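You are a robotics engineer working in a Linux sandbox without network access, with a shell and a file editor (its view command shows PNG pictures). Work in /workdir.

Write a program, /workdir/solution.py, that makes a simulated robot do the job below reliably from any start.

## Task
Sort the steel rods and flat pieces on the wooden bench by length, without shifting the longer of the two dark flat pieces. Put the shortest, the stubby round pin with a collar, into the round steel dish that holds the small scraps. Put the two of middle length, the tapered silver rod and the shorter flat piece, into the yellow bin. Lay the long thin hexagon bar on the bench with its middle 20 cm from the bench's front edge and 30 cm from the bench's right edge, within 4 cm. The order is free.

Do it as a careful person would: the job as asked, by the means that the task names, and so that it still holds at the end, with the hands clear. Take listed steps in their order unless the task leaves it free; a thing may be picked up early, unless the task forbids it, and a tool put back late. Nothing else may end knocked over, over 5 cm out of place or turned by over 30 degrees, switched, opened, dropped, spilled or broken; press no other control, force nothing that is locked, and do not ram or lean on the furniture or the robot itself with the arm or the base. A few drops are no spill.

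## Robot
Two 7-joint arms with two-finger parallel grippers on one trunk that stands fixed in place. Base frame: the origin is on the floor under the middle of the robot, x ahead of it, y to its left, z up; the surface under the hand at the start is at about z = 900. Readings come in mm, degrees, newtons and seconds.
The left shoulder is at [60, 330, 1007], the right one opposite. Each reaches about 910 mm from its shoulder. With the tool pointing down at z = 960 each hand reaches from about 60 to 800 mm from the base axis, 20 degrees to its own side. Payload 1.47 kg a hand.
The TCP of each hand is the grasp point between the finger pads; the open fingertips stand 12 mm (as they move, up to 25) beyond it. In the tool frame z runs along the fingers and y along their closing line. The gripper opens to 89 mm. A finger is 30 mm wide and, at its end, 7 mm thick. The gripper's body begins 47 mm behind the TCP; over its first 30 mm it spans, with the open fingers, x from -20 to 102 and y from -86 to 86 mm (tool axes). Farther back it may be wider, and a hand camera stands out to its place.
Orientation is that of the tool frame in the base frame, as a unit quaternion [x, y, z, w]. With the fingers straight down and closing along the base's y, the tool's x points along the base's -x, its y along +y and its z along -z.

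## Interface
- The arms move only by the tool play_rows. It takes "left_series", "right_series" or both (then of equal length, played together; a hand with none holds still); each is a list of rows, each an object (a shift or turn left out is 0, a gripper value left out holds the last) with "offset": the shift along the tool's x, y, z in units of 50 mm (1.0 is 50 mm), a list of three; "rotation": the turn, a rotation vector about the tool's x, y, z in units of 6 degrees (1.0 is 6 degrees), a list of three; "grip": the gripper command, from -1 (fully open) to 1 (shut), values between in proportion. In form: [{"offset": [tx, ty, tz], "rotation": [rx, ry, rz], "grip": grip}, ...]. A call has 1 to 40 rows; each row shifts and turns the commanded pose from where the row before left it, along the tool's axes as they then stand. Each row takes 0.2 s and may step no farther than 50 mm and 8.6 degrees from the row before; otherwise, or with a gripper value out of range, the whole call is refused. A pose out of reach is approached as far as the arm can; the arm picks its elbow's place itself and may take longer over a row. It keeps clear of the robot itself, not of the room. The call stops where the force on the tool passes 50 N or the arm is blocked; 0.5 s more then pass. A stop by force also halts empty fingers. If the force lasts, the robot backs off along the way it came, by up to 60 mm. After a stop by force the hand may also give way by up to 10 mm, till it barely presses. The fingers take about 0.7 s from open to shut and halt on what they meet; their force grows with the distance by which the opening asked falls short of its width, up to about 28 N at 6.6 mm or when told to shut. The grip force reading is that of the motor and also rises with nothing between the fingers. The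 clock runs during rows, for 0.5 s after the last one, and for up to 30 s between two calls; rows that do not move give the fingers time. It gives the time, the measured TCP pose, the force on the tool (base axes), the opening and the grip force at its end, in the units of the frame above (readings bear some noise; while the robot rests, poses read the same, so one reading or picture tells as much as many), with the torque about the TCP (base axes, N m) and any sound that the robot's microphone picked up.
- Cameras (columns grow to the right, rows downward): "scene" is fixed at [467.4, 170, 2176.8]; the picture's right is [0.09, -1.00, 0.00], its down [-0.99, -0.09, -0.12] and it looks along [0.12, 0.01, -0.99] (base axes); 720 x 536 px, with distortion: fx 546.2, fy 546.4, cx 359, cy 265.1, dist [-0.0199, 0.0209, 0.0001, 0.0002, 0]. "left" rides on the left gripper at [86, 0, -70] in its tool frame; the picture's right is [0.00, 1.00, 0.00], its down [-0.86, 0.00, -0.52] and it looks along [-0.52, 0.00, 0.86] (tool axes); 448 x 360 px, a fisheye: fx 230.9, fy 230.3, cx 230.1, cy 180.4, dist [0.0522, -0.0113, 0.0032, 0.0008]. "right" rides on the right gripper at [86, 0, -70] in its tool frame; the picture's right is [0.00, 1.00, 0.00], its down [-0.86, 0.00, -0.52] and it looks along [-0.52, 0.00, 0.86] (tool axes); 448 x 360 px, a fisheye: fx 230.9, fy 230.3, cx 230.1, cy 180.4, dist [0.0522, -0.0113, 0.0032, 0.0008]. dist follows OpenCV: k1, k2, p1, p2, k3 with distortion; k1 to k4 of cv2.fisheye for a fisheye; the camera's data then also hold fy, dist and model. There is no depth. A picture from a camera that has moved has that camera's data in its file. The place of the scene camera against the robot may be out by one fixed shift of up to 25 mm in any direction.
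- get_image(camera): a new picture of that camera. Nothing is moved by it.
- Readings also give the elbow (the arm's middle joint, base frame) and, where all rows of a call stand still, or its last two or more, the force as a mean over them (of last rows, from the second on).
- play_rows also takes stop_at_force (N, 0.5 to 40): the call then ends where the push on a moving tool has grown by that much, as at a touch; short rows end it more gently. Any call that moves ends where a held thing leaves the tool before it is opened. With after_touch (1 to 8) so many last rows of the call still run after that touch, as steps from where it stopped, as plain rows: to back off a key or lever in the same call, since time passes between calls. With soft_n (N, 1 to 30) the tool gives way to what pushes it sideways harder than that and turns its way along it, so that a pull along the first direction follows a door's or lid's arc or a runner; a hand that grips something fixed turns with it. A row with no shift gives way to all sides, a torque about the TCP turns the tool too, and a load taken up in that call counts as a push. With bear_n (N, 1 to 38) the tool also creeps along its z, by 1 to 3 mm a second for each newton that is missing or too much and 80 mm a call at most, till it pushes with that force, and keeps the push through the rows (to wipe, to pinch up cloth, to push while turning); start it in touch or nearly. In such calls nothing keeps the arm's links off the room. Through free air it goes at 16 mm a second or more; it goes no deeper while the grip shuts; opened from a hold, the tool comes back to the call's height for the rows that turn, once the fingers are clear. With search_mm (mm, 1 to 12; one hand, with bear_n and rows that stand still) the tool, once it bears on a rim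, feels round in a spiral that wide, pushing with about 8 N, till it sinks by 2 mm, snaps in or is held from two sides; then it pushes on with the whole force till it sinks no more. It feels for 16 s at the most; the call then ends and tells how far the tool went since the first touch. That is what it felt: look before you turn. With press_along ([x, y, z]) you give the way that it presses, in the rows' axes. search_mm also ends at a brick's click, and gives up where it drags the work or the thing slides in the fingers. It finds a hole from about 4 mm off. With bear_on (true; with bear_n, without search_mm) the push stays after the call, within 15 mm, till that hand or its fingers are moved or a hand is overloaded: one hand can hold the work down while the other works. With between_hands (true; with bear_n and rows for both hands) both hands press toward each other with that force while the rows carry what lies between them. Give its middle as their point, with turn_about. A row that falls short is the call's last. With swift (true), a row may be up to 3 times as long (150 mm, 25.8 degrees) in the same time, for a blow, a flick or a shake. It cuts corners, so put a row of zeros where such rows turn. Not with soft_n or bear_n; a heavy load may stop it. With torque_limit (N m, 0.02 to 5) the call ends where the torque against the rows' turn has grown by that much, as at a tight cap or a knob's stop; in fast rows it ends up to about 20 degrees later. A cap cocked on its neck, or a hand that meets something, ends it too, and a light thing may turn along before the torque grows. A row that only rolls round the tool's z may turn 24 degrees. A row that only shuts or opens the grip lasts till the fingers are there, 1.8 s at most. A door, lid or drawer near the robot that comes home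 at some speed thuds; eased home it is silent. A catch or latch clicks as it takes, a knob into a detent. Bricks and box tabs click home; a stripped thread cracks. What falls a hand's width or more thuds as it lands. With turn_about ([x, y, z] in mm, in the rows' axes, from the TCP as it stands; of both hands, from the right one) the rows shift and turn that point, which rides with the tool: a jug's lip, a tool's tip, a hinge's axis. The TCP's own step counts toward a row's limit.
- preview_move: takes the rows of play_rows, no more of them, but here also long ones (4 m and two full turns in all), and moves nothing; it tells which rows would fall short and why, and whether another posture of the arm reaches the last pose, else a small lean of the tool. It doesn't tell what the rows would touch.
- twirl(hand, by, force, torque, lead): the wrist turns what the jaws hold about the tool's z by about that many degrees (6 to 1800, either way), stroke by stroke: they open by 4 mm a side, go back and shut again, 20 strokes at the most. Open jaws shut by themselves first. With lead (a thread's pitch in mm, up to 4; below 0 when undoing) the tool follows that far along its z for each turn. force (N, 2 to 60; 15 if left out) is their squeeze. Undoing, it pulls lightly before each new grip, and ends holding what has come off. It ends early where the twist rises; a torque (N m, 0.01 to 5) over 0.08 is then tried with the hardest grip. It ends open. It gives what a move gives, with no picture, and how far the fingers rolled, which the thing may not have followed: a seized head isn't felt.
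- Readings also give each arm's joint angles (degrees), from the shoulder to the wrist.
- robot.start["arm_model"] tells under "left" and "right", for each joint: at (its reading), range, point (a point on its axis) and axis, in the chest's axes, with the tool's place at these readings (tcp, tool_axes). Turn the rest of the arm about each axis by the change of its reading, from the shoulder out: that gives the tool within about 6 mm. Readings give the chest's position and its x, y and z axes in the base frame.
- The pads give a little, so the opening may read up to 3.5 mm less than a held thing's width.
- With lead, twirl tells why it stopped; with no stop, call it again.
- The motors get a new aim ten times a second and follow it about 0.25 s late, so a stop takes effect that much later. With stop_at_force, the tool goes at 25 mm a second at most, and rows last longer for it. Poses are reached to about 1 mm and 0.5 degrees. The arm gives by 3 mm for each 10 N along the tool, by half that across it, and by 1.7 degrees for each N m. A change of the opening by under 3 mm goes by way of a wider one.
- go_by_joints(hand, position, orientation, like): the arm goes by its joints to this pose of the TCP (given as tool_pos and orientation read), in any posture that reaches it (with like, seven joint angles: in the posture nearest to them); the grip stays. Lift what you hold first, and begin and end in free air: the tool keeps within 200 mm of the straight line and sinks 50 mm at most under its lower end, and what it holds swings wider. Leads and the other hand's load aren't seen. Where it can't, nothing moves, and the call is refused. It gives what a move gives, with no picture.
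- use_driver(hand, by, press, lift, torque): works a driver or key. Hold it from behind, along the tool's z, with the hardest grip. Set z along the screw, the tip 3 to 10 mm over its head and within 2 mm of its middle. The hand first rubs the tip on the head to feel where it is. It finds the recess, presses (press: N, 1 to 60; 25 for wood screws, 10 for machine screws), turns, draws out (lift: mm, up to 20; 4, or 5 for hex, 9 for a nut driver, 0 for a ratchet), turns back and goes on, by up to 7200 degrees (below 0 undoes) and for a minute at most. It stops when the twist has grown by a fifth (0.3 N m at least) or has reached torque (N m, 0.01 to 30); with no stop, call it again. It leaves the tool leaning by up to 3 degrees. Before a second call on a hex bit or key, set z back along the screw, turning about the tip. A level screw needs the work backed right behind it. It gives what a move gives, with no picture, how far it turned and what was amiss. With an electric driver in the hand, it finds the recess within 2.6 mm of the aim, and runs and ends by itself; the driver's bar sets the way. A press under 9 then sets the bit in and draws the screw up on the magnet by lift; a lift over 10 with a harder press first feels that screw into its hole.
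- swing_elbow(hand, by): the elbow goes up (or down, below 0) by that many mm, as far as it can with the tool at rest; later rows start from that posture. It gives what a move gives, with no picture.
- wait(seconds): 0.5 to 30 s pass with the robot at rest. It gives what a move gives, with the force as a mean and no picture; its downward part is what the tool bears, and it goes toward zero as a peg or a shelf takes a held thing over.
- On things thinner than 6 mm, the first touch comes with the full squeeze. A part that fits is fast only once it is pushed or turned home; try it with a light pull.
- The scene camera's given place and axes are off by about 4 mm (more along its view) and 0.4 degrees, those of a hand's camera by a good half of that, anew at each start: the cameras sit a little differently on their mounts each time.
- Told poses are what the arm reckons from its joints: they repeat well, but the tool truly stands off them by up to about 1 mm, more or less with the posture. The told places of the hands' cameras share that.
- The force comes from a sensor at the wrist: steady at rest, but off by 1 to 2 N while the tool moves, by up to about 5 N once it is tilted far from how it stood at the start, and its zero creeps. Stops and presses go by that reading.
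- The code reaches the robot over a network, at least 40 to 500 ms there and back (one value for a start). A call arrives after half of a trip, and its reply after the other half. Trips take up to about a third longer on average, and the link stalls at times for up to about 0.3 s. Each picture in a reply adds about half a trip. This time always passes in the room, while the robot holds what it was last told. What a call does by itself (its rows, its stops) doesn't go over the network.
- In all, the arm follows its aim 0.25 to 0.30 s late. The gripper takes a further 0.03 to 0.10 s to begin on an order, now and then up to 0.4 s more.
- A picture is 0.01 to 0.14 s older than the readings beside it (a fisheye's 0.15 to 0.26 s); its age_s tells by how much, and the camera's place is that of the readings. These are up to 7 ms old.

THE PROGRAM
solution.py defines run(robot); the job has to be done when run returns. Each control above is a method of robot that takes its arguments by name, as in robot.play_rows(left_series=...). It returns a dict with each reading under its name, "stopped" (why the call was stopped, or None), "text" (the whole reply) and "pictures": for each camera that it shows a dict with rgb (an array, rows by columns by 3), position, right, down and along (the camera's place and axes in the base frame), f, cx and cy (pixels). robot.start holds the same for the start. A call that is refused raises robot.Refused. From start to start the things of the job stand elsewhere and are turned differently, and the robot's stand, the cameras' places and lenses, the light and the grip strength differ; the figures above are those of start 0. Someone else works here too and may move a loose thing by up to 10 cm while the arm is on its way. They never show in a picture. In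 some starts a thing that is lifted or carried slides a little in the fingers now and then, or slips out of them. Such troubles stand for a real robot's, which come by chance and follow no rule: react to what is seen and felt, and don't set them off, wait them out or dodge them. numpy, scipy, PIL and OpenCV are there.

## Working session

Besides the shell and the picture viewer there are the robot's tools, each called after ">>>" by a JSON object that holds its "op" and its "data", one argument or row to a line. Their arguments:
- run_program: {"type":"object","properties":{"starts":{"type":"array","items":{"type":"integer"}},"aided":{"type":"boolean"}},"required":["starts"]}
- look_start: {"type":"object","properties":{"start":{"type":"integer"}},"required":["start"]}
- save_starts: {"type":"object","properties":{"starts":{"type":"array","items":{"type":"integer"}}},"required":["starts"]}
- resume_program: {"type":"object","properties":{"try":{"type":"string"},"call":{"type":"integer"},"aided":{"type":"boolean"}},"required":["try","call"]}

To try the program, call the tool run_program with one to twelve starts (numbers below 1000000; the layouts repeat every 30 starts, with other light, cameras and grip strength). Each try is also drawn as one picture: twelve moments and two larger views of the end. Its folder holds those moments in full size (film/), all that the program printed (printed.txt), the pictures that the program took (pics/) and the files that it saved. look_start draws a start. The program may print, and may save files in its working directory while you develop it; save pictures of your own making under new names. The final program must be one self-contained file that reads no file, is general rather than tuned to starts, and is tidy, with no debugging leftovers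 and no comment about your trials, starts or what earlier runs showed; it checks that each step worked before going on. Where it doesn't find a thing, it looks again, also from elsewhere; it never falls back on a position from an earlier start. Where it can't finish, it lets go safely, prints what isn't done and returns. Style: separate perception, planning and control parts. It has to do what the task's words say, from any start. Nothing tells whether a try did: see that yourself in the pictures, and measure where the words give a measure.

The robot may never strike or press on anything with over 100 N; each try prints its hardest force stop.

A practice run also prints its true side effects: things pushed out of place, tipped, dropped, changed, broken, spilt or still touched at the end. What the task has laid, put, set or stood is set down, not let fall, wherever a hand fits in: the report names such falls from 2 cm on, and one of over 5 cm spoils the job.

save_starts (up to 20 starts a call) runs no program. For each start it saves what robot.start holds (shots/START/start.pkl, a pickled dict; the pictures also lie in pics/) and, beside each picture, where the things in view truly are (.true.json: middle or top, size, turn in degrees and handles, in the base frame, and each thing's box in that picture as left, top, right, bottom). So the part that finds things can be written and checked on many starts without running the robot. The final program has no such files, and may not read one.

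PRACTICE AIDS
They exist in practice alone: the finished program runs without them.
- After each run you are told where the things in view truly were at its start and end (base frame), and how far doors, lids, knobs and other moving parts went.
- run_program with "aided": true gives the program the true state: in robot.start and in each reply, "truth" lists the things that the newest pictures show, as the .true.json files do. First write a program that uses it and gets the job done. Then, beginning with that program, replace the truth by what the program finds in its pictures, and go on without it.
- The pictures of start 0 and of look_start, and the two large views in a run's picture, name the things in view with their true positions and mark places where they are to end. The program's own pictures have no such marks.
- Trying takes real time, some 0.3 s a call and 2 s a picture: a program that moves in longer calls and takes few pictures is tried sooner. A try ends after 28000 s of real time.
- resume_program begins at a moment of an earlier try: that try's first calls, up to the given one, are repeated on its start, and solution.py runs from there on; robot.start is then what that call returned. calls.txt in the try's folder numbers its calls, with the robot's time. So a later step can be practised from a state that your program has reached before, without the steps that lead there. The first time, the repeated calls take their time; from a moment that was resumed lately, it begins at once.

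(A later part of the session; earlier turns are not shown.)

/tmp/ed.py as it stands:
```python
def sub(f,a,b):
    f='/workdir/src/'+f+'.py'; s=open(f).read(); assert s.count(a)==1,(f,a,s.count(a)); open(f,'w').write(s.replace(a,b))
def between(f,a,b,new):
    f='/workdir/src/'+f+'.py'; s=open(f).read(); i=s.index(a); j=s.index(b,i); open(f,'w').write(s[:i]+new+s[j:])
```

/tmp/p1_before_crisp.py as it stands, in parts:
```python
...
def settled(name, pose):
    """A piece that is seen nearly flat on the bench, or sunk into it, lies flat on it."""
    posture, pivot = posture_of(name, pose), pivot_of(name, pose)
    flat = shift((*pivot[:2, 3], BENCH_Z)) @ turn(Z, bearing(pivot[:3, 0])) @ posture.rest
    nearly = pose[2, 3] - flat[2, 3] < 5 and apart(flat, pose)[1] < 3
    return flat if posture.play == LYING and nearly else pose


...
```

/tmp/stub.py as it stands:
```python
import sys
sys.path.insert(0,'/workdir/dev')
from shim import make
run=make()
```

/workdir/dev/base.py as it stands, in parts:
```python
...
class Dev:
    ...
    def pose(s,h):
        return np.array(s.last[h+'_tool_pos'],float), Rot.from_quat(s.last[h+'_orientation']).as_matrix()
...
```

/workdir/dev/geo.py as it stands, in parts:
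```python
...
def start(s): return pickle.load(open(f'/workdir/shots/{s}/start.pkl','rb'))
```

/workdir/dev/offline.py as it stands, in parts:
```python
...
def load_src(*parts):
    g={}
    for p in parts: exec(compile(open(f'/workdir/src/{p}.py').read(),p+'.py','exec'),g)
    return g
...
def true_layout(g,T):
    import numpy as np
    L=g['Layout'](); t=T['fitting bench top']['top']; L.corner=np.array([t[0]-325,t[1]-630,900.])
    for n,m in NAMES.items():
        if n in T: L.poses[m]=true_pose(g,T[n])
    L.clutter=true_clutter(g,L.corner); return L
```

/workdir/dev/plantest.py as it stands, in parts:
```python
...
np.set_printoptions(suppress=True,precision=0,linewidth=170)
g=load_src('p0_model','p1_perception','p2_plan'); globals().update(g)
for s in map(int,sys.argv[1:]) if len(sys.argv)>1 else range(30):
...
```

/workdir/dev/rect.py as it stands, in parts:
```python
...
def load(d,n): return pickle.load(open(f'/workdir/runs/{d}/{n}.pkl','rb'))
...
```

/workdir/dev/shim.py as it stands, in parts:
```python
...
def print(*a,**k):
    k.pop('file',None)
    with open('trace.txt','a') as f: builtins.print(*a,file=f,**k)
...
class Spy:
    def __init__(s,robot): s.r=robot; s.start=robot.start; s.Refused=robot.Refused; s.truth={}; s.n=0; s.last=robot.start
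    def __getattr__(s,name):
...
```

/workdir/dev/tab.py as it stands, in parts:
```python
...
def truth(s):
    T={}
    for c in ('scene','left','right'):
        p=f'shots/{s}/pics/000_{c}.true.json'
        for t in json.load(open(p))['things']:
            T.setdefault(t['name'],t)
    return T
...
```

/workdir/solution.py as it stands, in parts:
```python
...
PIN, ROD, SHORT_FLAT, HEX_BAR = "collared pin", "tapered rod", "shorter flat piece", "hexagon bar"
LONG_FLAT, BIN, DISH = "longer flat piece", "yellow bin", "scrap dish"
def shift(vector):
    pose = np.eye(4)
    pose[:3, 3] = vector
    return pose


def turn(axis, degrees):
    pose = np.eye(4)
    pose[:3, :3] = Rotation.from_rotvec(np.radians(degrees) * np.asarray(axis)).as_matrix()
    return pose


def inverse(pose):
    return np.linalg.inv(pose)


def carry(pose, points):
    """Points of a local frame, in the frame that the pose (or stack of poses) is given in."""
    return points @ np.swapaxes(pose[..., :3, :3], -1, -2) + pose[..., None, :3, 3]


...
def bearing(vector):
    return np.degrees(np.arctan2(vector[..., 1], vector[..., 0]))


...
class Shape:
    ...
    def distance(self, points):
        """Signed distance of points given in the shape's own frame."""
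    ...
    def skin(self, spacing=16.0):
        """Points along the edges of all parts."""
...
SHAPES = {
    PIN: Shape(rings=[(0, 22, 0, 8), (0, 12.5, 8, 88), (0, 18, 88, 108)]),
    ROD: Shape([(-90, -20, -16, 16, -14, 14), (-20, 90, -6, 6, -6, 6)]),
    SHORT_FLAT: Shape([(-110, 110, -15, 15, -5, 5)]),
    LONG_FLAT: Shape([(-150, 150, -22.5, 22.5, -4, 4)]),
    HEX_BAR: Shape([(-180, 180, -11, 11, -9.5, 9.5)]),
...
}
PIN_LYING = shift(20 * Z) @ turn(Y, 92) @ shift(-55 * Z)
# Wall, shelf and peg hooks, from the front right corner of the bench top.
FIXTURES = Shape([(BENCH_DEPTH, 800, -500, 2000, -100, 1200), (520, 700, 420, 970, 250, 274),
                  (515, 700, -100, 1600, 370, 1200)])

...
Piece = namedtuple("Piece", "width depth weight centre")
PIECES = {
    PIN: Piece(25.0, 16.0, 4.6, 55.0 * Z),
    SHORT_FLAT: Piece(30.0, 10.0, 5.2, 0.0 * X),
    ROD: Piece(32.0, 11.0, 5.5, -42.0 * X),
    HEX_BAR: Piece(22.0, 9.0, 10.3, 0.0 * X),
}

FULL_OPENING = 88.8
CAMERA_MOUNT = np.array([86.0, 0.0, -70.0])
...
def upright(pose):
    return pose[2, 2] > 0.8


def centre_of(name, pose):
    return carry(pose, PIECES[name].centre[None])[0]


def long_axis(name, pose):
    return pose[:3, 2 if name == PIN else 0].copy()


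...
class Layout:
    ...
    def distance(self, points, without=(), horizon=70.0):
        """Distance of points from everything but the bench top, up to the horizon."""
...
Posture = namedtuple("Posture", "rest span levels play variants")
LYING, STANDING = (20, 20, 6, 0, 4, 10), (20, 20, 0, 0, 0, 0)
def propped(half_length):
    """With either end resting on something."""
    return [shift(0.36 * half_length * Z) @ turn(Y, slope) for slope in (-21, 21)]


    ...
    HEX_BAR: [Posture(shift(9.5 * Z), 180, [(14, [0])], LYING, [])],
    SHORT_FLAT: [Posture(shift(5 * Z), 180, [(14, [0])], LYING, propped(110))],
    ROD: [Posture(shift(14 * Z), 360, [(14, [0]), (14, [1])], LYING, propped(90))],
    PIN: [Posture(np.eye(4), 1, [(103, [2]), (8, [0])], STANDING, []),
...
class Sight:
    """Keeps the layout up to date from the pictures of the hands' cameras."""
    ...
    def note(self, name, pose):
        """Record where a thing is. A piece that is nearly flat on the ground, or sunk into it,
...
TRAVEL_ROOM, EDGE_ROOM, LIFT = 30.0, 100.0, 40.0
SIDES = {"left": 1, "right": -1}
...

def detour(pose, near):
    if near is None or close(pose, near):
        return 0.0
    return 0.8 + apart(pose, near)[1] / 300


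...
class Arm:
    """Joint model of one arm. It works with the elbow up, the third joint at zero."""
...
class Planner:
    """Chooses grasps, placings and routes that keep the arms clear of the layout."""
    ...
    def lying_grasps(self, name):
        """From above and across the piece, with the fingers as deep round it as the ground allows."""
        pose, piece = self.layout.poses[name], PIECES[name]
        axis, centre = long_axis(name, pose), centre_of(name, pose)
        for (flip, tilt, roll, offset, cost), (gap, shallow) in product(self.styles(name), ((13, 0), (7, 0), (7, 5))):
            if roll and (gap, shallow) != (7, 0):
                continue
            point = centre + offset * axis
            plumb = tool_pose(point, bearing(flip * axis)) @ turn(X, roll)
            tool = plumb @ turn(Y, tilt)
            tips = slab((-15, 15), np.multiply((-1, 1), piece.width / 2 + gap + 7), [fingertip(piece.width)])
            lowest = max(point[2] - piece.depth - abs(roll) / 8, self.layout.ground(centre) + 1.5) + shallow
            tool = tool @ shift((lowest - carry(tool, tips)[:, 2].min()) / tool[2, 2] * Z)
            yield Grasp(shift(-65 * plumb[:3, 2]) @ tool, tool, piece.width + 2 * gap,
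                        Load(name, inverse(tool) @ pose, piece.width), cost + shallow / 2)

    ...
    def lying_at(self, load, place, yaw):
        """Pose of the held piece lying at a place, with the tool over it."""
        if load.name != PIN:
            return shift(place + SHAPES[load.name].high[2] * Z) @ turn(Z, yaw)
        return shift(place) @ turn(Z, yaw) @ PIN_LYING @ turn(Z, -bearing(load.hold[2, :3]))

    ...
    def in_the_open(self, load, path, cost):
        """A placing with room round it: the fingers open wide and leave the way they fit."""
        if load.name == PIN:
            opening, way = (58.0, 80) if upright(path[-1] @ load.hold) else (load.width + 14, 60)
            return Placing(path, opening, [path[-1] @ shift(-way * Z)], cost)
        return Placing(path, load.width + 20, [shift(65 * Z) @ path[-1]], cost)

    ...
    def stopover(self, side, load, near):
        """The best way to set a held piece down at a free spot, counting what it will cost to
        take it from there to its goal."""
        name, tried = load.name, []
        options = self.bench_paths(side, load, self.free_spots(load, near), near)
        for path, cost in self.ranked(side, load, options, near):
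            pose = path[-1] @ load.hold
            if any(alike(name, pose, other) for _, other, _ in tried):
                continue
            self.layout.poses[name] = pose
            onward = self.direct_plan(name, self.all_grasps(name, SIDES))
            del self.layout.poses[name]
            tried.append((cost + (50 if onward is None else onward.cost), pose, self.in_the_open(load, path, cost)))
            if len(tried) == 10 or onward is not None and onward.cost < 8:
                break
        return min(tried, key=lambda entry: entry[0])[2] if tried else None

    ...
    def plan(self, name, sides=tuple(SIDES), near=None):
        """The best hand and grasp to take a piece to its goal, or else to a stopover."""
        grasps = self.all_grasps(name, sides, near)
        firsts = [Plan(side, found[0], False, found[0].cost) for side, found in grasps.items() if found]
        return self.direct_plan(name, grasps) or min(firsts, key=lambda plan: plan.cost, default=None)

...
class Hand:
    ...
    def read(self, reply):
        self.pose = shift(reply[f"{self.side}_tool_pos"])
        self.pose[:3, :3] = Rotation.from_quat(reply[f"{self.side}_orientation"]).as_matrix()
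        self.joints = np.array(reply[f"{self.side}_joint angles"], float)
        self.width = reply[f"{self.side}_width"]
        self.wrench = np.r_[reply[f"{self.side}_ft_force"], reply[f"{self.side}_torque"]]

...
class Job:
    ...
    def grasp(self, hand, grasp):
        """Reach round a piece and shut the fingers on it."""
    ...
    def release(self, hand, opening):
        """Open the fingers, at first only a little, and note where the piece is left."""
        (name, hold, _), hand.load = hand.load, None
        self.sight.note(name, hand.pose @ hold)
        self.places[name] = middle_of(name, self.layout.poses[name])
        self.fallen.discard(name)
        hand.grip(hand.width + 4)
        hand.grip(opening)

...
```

```bash
cd /workdir; for r in runs/01[0-5]* runs/00[789]*; do [ -f $r/trace.txt ] && grep -h -B3 "slipped from" $r/trace.txt | grep -E "^  #" | sed -e 's/steel offcut[0-9]->\[[^]]*\] [-0-9.]* [0-9]*//g; s/\.0\([],]\)/\1/g; s/F\[[^]]*\] q\[[^]]*\]//; s/stopped in row \([0-9]*\).*pose now/STOP\1/' | tail -n 12 | grep -E "wait" | sed "s|^|$(basename $r)|" | cut -c1-200; done; ls runs/016_start40/pics | sed -n 60,100p | grep png | tr '\n' ' '; cat runs/016_start40/pics/008_left.json | cut -c1-600; cat dev/offline.py | head -60
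```

```text
013_start16  #98 t184.6 wait l n0  p[411.7, 213.5, 967.6] w0.0  
013_start16  #175 t360.6 wait r n0  p[519.2, -90.1, 966.3] w0.0  
013_start19  #45 t98.1 wait r n0  p[578.4, 159.1, 1010.1] w0.0  
013_start19  #94 t231.7 wait l n0  p[502.2, -52.2, 1036.1] w0.0  
013_start19  #230 t560.0 wait l n0  p[605.4, 201.9, 974.4] w0.0   locating pin->[565, 167, 920] 46.0 92
013_start19  #385 t925.9 wait l n0  p[573.9, 166.9, 972.9] w0.0  
013_start25  #52 t90.8 wait l n0  p[675.1, 220.3, 1001.4] w0.0  
014_start25  #72 t135.0 wait l n0  p[556.6, 45.6, 966.7] w0.0  
014_start27  #110 t227.6 wait r n0  p[557.8, -414.7, 970.7] w0.0  
015_start30  #51 t103.2 wait l n0  p[554.6, 276.4, 983] w0.0   locating pin->[576, 276, 920] 109.0 92
015_start30  #124 t256.3 wait l n0  p[603, 260.5, 1022.3] w0.0  
015_start30  #198 t414.1 wait l n0  p[320.2, 334.7, 969] w0.0  
015_start34  #229 t439.0 wait l n0  p[505.2, 295.9, 1084.5] w0.0  
008_start10  #38 t59.0 wait l n0  p[683.6, 78.4, 943.6] w23.9  
008_start10  #40 t63.3 wait l n0  p[683.6, 78.2, 981.7] w0.0  
008_start10  #83 t133.6 wait l n0  p[547.6, 243.5, 1136] w0.0  
008_start10  #292 t480.7 wait l n0  p[370.3, 146.3, 1080.8] w0.0  
008_start10  #352 t581.6 wait l n0  p[368.9, 146.5, 1081] w0.0  
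008_start8  #119 t212.0 wait r n0  p[420.2, -189.7, 928] w22.0  
008_start8  #121 t216.1 wait r n0  p[420.4, -190.2, 967.6] w0.0  
008_start8  #165 t282.8 wait r n0  p[420.1, -190.9, 927.8] w22.0  
182_right.png 186_right.png 189_right.png 191_right.png 194_right.png 199_right.png 201_right.png 204_right.png 212_right.png 215_right.png 218_right.png 220_right.png 222_right.png 225_right.png 227_right.png 232_left.png 235_left.png 238_left.png 241_left.png 244_left.png 246_left.png {"position": [397.8, 152.3, 1299.0], "right": [-0.2073, -0.9783, 0.0012], "down": [-0.9728, 0.2063, 0.1054], "along": [-0.1034, 0.0207, -0.9944], "f": 230.9, "cx": 230.1, "cy": 180.4, "fy": 230.3, "dist": [0.0522, -0.0113, 0.0032, 0.0008], "model": "fisheye", "age_s": 0.253}
import sys,time; sys.path.insert(0,'/workdir/dev')
from geo import start; from tab import truth
def load_src(*parts):
    g={}
    for p in parts: exec(compile(open(f'/workdir/src/{p}.py').read(),p+'.py','exec'),g)
    return g
NAMES={'locating pin':'collared pin','drift pin':'tapered rod','sawn flat bar':'shorter flat piece','hexagon bar':'hexagon bar','flat bar':'longer flat piece','offcut bin':'yellow bin','scrap dish':'scrap dish'}
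def true_pose(g,t):
    import numpy as np
    sh,tu,Z,Y=g['shift'],g['turn'],g['Z'],g['Y']; c=np.array(t['centre'],float); n=t['name']
    if n=='locating pin':
        if t['tilt']<30: return sh(c-55*Z)
        return sh(c)@tu(Z,t['yaw'])@tu(Y,t['tilt'])@sh(-55*Z)
    if n=='scrap dish': return sh([c[0],c[1],900])
    if n=='offcut bin': return sh([c[0],c[1],900])@tu(Z,t['yaw']-90)
    return sh(c)@tu(Z,t['yaw'])@tu(Y,t['tilt'] if n=='sawn flat bar' else 0)
def true_clutter(g,corner):
    import numpy as np
    o=corner+(-100,-50,0); X,Y,Zz=np.meshgrid(*[np.arange(n)*10. for n in (80,165,26)],indexing='ij'); X=X-100; Y=Y-50
    D=np.full(X.shape,100.)
    for x,y,r,h in ((500,590,53,121),(510,1050,82,76),(500,390,65,145),(40,1370,110,130)):
        D=np.minimum(D,np.hypot(np.maximum(np.hypot(X-x,Y-y)-r,0),np.maximum(Zz-h,0)))
    return o,10.,D
def true_layout(g,T):
    import numpy as np
    L=g['Layout'](); t=T['fitting bench top']['top']; L.corner=np.array([t[0]-325,t[1]-630,900.])
    for n,m in NAMES.items():
        if n in T: L.poses[m]=true_pose(g,T[n])
    L.clutter=true_clutter(g,L.corner); return L
```

```bash
cd /workdir; awk '$2>195 && $2<260' runs/016_start40/calls.txt | tr '\n' ';'; echo; tail -3 runs/016_start40/calls.txt
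```

```text
115 195.9 s play_rows;116 197.7 s play_rows;117 200.9 s play_rows;118 201.0 s get_image;119 204.7 s go_by_joints;120 206.2 s go_by_joints;121 208.0 s play_rows;122 208.1 s get_image;123 209.7 s play_rows;124 213.3 s play_rows;125 213.4 s get_image;126 215.4 s play_rows;127 217.4 s play_rows;128 217.5 s get_image;129 220.6 s play_rows;130 221.7 s wait;131 223.0 s play_rows;132 224.6 s go_by_joints;133 226.8 s go_by_joints;134 228.8 s play_rows;135 228.9 s get_image;136 231.2 s go_by_joints;137 232.5 s go_by_joints;138 232.6 s get_image;139 234.8 s go_by_joints;140 236.0 s go_by_joints;141 236.1 s get_image;142 237.8 s go_by_joints;143 237.9 s get_image;144 240.0 s go_by_joints;145 242.1 s go_by_joints;146 242.2 s get_image;147 244.5 s go_by_joints;148 244.6 s get_image;149 246.7 s go_by_joints;150 248.3 s go_by_joints;151 250.8 s go_by_joints;152 252.6 s go_by_joints;153 252.7 s get_image;154 255.0 s go_by_joints;155 257.0 s go_by_joints;156 257.1 s get_image;157 258.5 s go_by_joints;158 259.7 s go_by_joints;159 259.8 s get_image;
392 681.7 s get_image
393 701.3 s go_by_joints
394 703.6 s go_by_joints
```

```bash
cd /workdir; PYTHONPATH=/tmp python - <<'E'
from ed import *
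sub('p0_model','''PIN_LYING = shift(20 * Z) @ turn(Y, 92) @ shift(-55 * Z)
''','''PIN_LYING = shift(20 * Z) @ turn(Y, 92) @ shift(-55 * Z)
FLAT_ON_EDGE = shift(15 * Z) @ turn(X, 90)
FLAT_LEANING = turn(X, 58) @ shift((0, 15, 5))      # on one long edge, past the point of balance
''')
sub('p0_model','''    HEX_BAR: Piece(22.0, 9.0, 10.3, 0.0 * X),
}
''','''    HEX_BAR: Piece(22.0, 9.0, 10.3, 0.0 * X),
}
EDGEWAYS = PIECES[SHORT_FLAT]._replace(width=10.0, depth=0.0)
''')
sub('p0_model','''def centre_of(name, pose):
''','''def settled(name, pose):
    """Where a piece comes to rest when it is let go: the flat piece, if it leans, falls flat."""
    if name == SHORT_FLAT and not upright(pose):
        foot = pose @ inverse(FLAT_LEANING)
        return foot @ shift((0, 15, 5)) if upright(foot) and foot[2, 2] > 0.97 else pose
    return pose


def centre_of(name, pose):
''')
sub('p0_model','''    if name == SHORT_FLAT and not upright(pose):
        foot = pose @ inverse(FLAT_LEANING)
        return foot @ shift((0, 15, 5)) if upright(foot) and foot[2, 2] > 0.97 else pose
    return pose
''','''    foot = pose @ inverse(FLAT_LEANING)
    return foot @ shift((0, 15, 5)) if name == SHORT_FLAT and foot[2, 2] > 0.97 else pose
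''')
sub('p1_perception','''    SHORT_FLAT: [Posture(shift(5 * Z), 180, [(14, [0])], LYING, propped(110))],
''','''    SHORT_FLAT: [Posture(shift(5 * Z), 180, [(14, [0])], LYING, propped(110)),
                 Posture(FLAT_ON_EDGE, 180, [(30, [0])], LYING, [])],
''')
sub('p2_plan','''        pose, piece = self.layout.poses[name], PIECES[name]
        axis, centre''','''        pose = self.layout.poses[name]
        piece = EDGEWAYS if name == SHORT_FLAT and abs(pose[2, 1]) > 0.7 else PIECES[name]
        axis, centre''')
sub('p2_plan','''        """Pose of the held piece lying at a place, with the tool over it."""
        if load.name != PIN:
''','''        """Pose of the held piece lying at a place, with the tool over it. The flat piece, if it
        is held edgeways, is leaned over."""
        if load.width == EDGEWAYS.width:
            return shift(place) @ turn(Z, yaw) @ FLAT_LEANING
        if load.name != PIN:
''')
sub('p2_plan','''        if load.name == PIN:
            opening, way = (58.0, 80)''','''        if load.name == PIN or load.width == EDGEWAYS.width:
            opening, way = (58.0, 80)''')
sub('p2_plan','''            pose = path[-1] @ load.hold
            if any(alike''','''            pose = settled(name, path[-1] @ load.hold)
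            if any(alike''')
sub('p4_job','''        self.sight.note(name, hand.pose @ hold)''','''        self.sight.note(name, settled(name, hand.pose @ hold))''')
s=open('/workdir/dev/shim.py').read()
s=s.replace("s.start=robot.start; s.Refused","s.start=dict(robot.start); s.start.setdefault('arm_model',pickle.load(open('/workdir/shots/10/start.pkl','rb'))['arm_model']); s.Refused")
open('/workdir/dev/shim.py','w').write(s)
E
ls shots | tr '\n' ' '; cp solution.py /tmp/solution_v1.py; cat dev/lyingtest.py; cat dev/plantest.py
```

```text
0 1 10 11 12 13 14 15 16 17 18 19 2 20 21 22 23 24 25 26 27 28 29 3 4 5 6 7 8 9 """Plans for a pin that lies somewhere between its place and the dish, or is propped on the dish."""
import sys,time; sys.path.insert(0,'/workdir/dev')
import numpy as np
from offline import *
g=load_src('p0_model','p1_perception','p2_plan'); globals().update(g)
np.set_printoptions(suppress=True,precision=0,linewidth=170)
def desc(L,p,pl):
    t=p.grasp.tool; tilt=np.degrees(np.arccos(min(1,-t[2,2])))
    return f"{p.side[0]} tilt{tilt:.0f} cost{p.cost:.1f}"+(' stand' if pl and upright(pl.path[-1]@p.grasp.load.hold) else ' lay')
for s in range(int(sys.argv[1]),30,int(sys.argv[2])):
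    st=start(s); T=truth(s); L=true_layout(g,T); rng=np.random.default_rng(s)
    P=Planner({side:Arm(st,side) for side in SIDES},L); S=Sight(L)
    a,d=L.poses[PIN][:3,3].copy(),L.poses[DISH][:3,3].copy()
    for case in range(4):
        while True:
            if case==0:
                yaw=rng.uniform(-50,50); c=d-100*turn(Z,yaw)[:3,0]+43*Z; pose=shift(c)@turn(Z,yaw)@turn(Y,65)@shift(-55*Z)
            elif case==1 and 0: pass
            else:
                c=a+(d-a)*rng.uniform(0,.8)+np.r_[rng.normal(0,60,2),0]; pose=shift(c)@turn(Z,rng.uniform(0,360))@PIN_LYING
            if case==0 or L.distance(carry(pose,SHAPES[PIN].skin()),without=(PIN,)).min()>0: break
        L.poses[PIN]=pose; t=time.time(); out=f"{s} c{case} {centre_of(PIN,pose)-L.corner} yaw {bearing(long_axis(PIN,pose)):.0f}: "
        for hop in range(3):
            p=P.plan(PIN)
            if p is None: out+='NO GRASP'; break
            if p.final: out+='FINAL '+desc(L,p,P.placing(p.side,p.grasp.load)); break
            del L.poses[PIN]; pl=P.stopover(p.side,p.grasp.load,shift(LIFT*Z)@p.grasp.tool)
            if pl is None: out+='NO STOPOVER'; break
            out+='relay '+desc(L,p,pl)+' -> '; L.poses[PIN]=pl.path[-1]@p.grasp.load.hold
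        print(out,f'{time.time()-t:.0f}s',flush=True)
import sys; sys.path.insert(0,'/workdir/dev')
from offline import *; import numpy as np
np.set_printoptions(suppress=True,precision=0,linewidth=170)
g=load_src('p0_model','p1_perception','p2_plan'); globals().update(g)
for s in map(int,sys.argv[1:]) if len(sys.argv)>1 else range(30):
    d=start(s); arms={h:Arm(d,h) for h in ('left','right')}; L=true_layout(g,truth(s)); P=Planner(arms,L); out=[]; t=time.time()
    nv=[len(P.close_views(L.poses[n][:3,3])) for n in (DISH,BIN,PIN,ROD)]
    for n in (PIN,SHORT_FLAT,ROD,HEX_BAR):
      for k in range(2):
        p=P.plan(n)
        if p is None: out.append(f'{n[:3]} NONE'); break
        del L.poses[n]; T=p.grasp.tool; up=shift(40*Z)@T
        pl=(P.placing if p.final else P.stopover)(p.side,p.grasp.load,up)
        if pl is None: out.append(f'{n[:3]} NOPLACE'); break
        e=P.off_the_edge(p.side,up,p.grasp.load); up=e[-1] if len(e) else up
        r=P.route(p.side,up,arms[p.side].solve(up[None])[0][0,6],pl.path[0],p.grasp.load.width,p.grasp.load)
        out.append(f"{n[:3]} {p.side[0]}{'' if p.final else ' RELAY'} g{p.grasp.cost:.1f} p{pl.cost:.1f} t{np.degrees(np.arccos(-T[2,2])):.0f} {p.grasp.load.width:.0f}/{p.grasp.opening:.0f} "+('NOROUTE' if r is None else f'h{r.across[:,2,3].max()-900:.0f}'))
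        L.poses[n]=pl.path[-1]@p.grasp.load.hold
        if p.final: break
    print(s,nv,' | '.join(out),f'{time.time()-t:.0f}s',flush=True)
```

```bash
cd /workdir; PYTHONPATH=/tmp python - <<'E'
from ed import *
sub('p2_plan','''def detour(pose, near):''','''def edgeways(load):
    return load.width == EDGEWAYS.width


def detour(pose, near):''')
sub('p2_plan','''        if load.width == EDGEWAYS.width:
            return shift(place)''','''        if edgeways(load):
            return shift(place)''')
sub('p2_plan','''        if load.name == PIN or load.width == EDGEWAYS.width:''','''        if load.name == PIN or edgeways(load):''')
E
cat > dev/edgetest.py <<'E'
"""Plans for a flat piece that stands on its edge somewhere between its place and the bin."""
import sys,time; sys.path.insert(0,'/workdir/dev')
import numpy as np
from offline import *
g=load_src('p0_model','p1_perception','p2_plan'); globals().update(g)
np.set_printoptions(suppress=True,precision=0,linewidth=170)
def desc(p):
    t=p.grasp.tool; tilt=np.degrees(np.arccos(min(1,-t[2,2])))
    return f"{p.side[0]} tilt{tilt:.0f} cost{p.cost:.1f}"
N=SHORT_FLAT
for s in range(int(sys.argv[1]),30,int(sys.argv[2])):
    st=start(s); T=truth(s); L=true_layout(g,T); rng=np.random.default_rng(s)
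    P=Planner({side:Arm(st,side) for side in SIDES},L); S=Sight(L); del L.poses[PIN]
    a,d=L.poses[N][:3,3].copy(),L.poses[BIN][:3,3].copy(); a[2]=900
    for case in range(2):
        while True:
            if case==0: pose=shift(a+8*Z+(0,30,0))@turn(Z,90)@FLAT_ON_EDGE; break
            c=a+(d-a)*rng.uniform(0,.8)+np.r_[rng.normal(0,40,2),0]; pose=shift(c)@turn(Z,rng.uniform(0,360))@FLAT_ON_EDGE
            if L.distance(carry(pose,SHAPES[N].skin()),without=(N,)).min()>0: break
        L.poses[N]=pose; t=time.time(); out=f"{s} c{case} {centre_of(N,pose)-L.corner} yaw {bearing(long_axis(N,pose)):.0f}: "
        for hop in range(3):
            p=P.plan(N)
            if p is None: out+='NO GRASP'; break
            if p.final: out+='FINAL '+desc(p); break
            del L.poses[N]; pl=P.stopover(p.side,p.grasp.load,shift(LIFT*Z)@p.grasp.tool)
            if pl is None: out+='NO STOPOVER'; break
            L.poses[N]=settled(N,pl.path[-1]@p.grasp.load.hold); out+='relay '+desc(p)+f' pc{pl.cost:.1f} at {L.poses[N][:3,3]-L.corner} up{L.poses[N][2,2]:.2f} -> '
        print(out,f'{time.time()-t:.0f}s',flush=True)
E
export OMP_NUM_THREADS=1; (python dev/edgetest.py 0 4 > /tmp/e0 & python dev/edgetest.py 1 4 > /tmp/e1; wait); cat /tmp/e0 /tmp/e1; cp /tmp/stub.py solution.py
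```

```text
0 c0 [253. 689.  23.] yaw 90: relay l tilt0 cost0.0 pc2.7 at [209. 561.   5.] up1.00 -> FINAL l tilt0 cost4.0 4s
0 c1 [252. 939.  15.] yaw 6: relay l tilt0 cost0.1 pc1.3 at [263. 929.   5.] up1.00 -> FINAL l tilt0 cost4.0 2s
4 c0 [253. 689.  23.] yaw 90: relay l tilt0 cost0.0 pc3.4 at [169. 821.   5.] up1.00 -> FINAL l tilt0 cost4.0 4s
4 c1 [232. 839.  15.] yaw 63: relay l tilt0 cost0.0 pc1.1 at [228. 853.   5.] up1.00 -> FINAL l tilt0 cost4.0 4s
8 c0 [253. 689.  23.] yaw 90: relay l tilt0 cost0.0 pc2.8 at [289. 831.   5.] up1.00 -> FINAL l tilt0 cost4.0 4s
8 c1 [203. 985.  15.] yaw 134: relay l tilt0 cost0.0 pc1.0 at [203. 970.   5.] up1.00 -> FINAL l tilt0 cost4.0 2s
12 c0 [253. 689.  23.] yaw 90: relay l tilt0 cost0.0 pc3.4 at [260. 595.   5.] up1.00 -> FINAL l tilt14 cost5.0 5s
12 c1 [248. 795.  15.] yaw -43: relay l tilt0 cost0.0 pc3.4 at [300. 755.   5.] up1.00 -> FINAL l tilt14 cost5.0 4s
16 c0 [253. 689.  23.] yaw 90: relay l tilt0 cost0.0 pc3.2 at [220. 585.   5.] up1.00 -> FINAL l tilt0 cost4.3 5s
16 c1 [210. 963.  15.] yaw 59: NO GRASP 0s
20 c0 [253. 689.  23.] yaw 90: relay l tilt0 cost0.0 pc3.1 at [180. 785.   5.] up1.00 -> FINAL l tilt0 cost4.0 5s
20 c1 [285. 817.  15.] yaw -172: relay l tilt7 cost0.6 pc0.9 at [287. 802.   5.] up1.00 -> FINAL l tilt0 cost4.5 4s
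24 c0 [253. 689.  23.] yaw 90: relay l tilt0 cost0.0 pc2.9 at [220. 785.   5.] up1.00 -> FINAL l tilt0 cost4.4 7s
24 c1 [261. 754.  15.] yaw -178: relay l tilt0 cost0.0 pc2.5 at [221. 785.   5.] up1.00 -> FINAL l tilt0 cost4.4 8s
28 c0 [253. 689.  23.] yaw 90: relay l tilt0 cost0.0 pc2.7 at [249. 581.   5.] up1.00 -> FINAL l tilt0 cost4.0 6s
28 c1 [256. 862.  15.] yaw -65: relay l tilt0 cost0.0 pc2.0 at [251. 848.   5.] up1.00 -> FINAL l tilt0 cost4.1 3s
1 c0 [253. 689.  23.] yaw 90: relay l tilt0 cost0.0 pc3.2 at [260. 575.   5.] up1.00 -> FINAL l tilt0 cost4.0 7s
1 c1 [220. 836.  15.] yaw -166: relay l tilt0 cost0.0 pc1.0 at [233. 828.   5.] up1.00 -> FINAL l tilt0 cost4.0 4s
5 c0 [253. 689.  23.] yaw 90: relay l tilt0 cost0.0 pc3.2 at [191. 789.   5.] up1.00 -> FINAL l tilt14 cost5.0 6s
5 c1 [298. 818.  15.] yaw -56: relay l tilt0 cost0.0 pc0.9 at [310. 827.   5.] up1.00 -> FINAL l tilt14 cost5.0 3s
9 c0 [253. 689.  23.] yaw 90: relay l tilt0 cost0.0 pc3.4 at [289. 571.   5.] up1.00 -> FINAL l tilt7 cost5.0 5s
9 c1 [208. 886.  15.] yaw -80: relay l tilt7 cost0.1 pc1.0 at [221. 877.   5.] up1.00 -> FINAL l tilt0 cost4.0 3s
13 c0 [253. 689.  23.] yaw 90: relay l tilt0 cost0.0 pc3.2 at [260. 575.   5.] up1.00 -> FINAL l tilt0 cost4.0 7s
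13 c1 [  80. 1004.   15.] yaw 94: NO GRASP 0s
17 c0 [253. 689.  23.] yaw 90: relay l tilt0 cost0.0 pc3.2 at [260. 585.   5.] up1.00 -> FINAL l tilt0 cost4.0 6s
17 c1 [235. 871.  15.] yaw 133: relay l tilt14 cost0.4 pc3.5 at [270. 789.   5.] up1.00 -> FINAL l tilt0 cost4.0 3s
21 c0 [253. 689.  23.] yaw 90: relay l tilt0 cost0.0 pc3.4 at [220. 595.   5.] up1.00 -> FINAL l tilt0 cost4.0 7s
21 c1 [302. 809.  15.] yaw 32: relay l tilt0 cost0.1 pc1.4 at [310. 797.   5.] up1.00 -> FINAL l tilt0 cost4.0 4s
25 c0 [253. 689.  23.] yaw 90: relay l tilt0 cost0.0 pc3.4 at [329. 571.   5.] up1.00 -> FINAL l tilt0 cost4.3 5s
25 c1 [243. 785.  15.] yaw -165: relay l tilt0 cost0.0 pc0.9 at [247. 771.   5.] up1.00 -> FINAL l tilt0 cost4.0 5s
29 c0 [253. 689.  23.] yaw 90: relay l tilt0 cost0.0 pc3.2 at [260. 575.   5.] up1.00 -> FINAL l tilt0 cost4.0 6s
29 c1 [232. 951.  15.] yaw -17: NO GRASP 0s
```

>>> {"op": "resume_program", "data": {
  "try": "016_start40",
  "call": 131,
  "aided": true
}}

```text
start 40: the program ran to its end; ended at 833 s after 325 calls; force stops 0; side effects: burr bar was dropped, not set down; sawn flat bar was let fall 16 cm into its place; picture: runs/017_start40/film.png
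truly, at the start (base frame, mm): locating pin middle [696.0, 79.0, 955.0], turned -128.0 degrees; scrap dish middle [836.0, 103.0, 921.0], turned 83.0 degrees; drift pin middle [327.0, 221.0, 914.0], turned 101.0 degrees; offcut bin middle [532.0, 271.0, 962.0], turned 154.0 degrees; sawn flat bar middle [552.0, -91.0, 912.0], turned -90.0 degrees; hexagon bar middle [520.0, -240.0, 910.0], turned 180.0 degrees; fitting bench top top [625.0, -120.0, 900.0], turned -90.0 degrees; flat bar middle [520.0, -60.0, 904.0], turned 180.0 degrees
truly, at the end (base frame, mm): locating pin middle [834.0, 102.0, 969.0], turned -151.0 degrees; scrap dish middle [836.0, 103.0, 921.0], turned 83.0 degrees; drift pin middle [525.0, 277.0, 918.0], turned -116.0 degrees; offcut bin middle [533.0, 268.0, 962.0], turned 153.0 degrees; sawn flat bar middle [578.0, 257.0, 942.0], turned -113.0 degrees; hexagon bar middle [500.0, -451.0, 910.0], turned -140.0 degrees; fitting bench top top [625.0, -120.0, 900.0], turned -90.0 degrees; flat bar middle [520.0, -60.0, 904.0], turned 180.0 degrees; vice jaw middle [305.0, 620.0, 970.0], slid to -0.0 (shut 0.0, open 80.0); vice screw bar middle [230.0, 620.0, 946.0], turned to -0.0 degrees (shut 0.0, open 200.0)
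truly, parts that move: vice jaw slides from 0 (shut) to 80 (open) mm: -0 at the start, -0 to -0 on the way, -0 at the end; vice screw bar turns from 0 (shut) to 200 (open) degrees: -0 at the start, -0 to -0 on the way, -0 at the end
PLAN hexagon bar right final 0.0 tilt 0
Looking again: the hexagon bar has slipped from the fingers.
PLAN hexagon bar right final 0.0 tilt 0
PLAN tapered rod left final 2.22 tilt 7
PLAN shorter flat piece left RELAY 0.0 tilt 0
PLAN shorter flat piece left final 4.13 tilt 7
Looking again: the shorter flat piece has slipped from the fingers.
Done: the collared pin is at its goal.
Not done properly: the shorter flat piece fell to its goal and could not be taken up again.
Done: the tapered rod is at its goal.
Done: the hexagon bar is at its goal.
```

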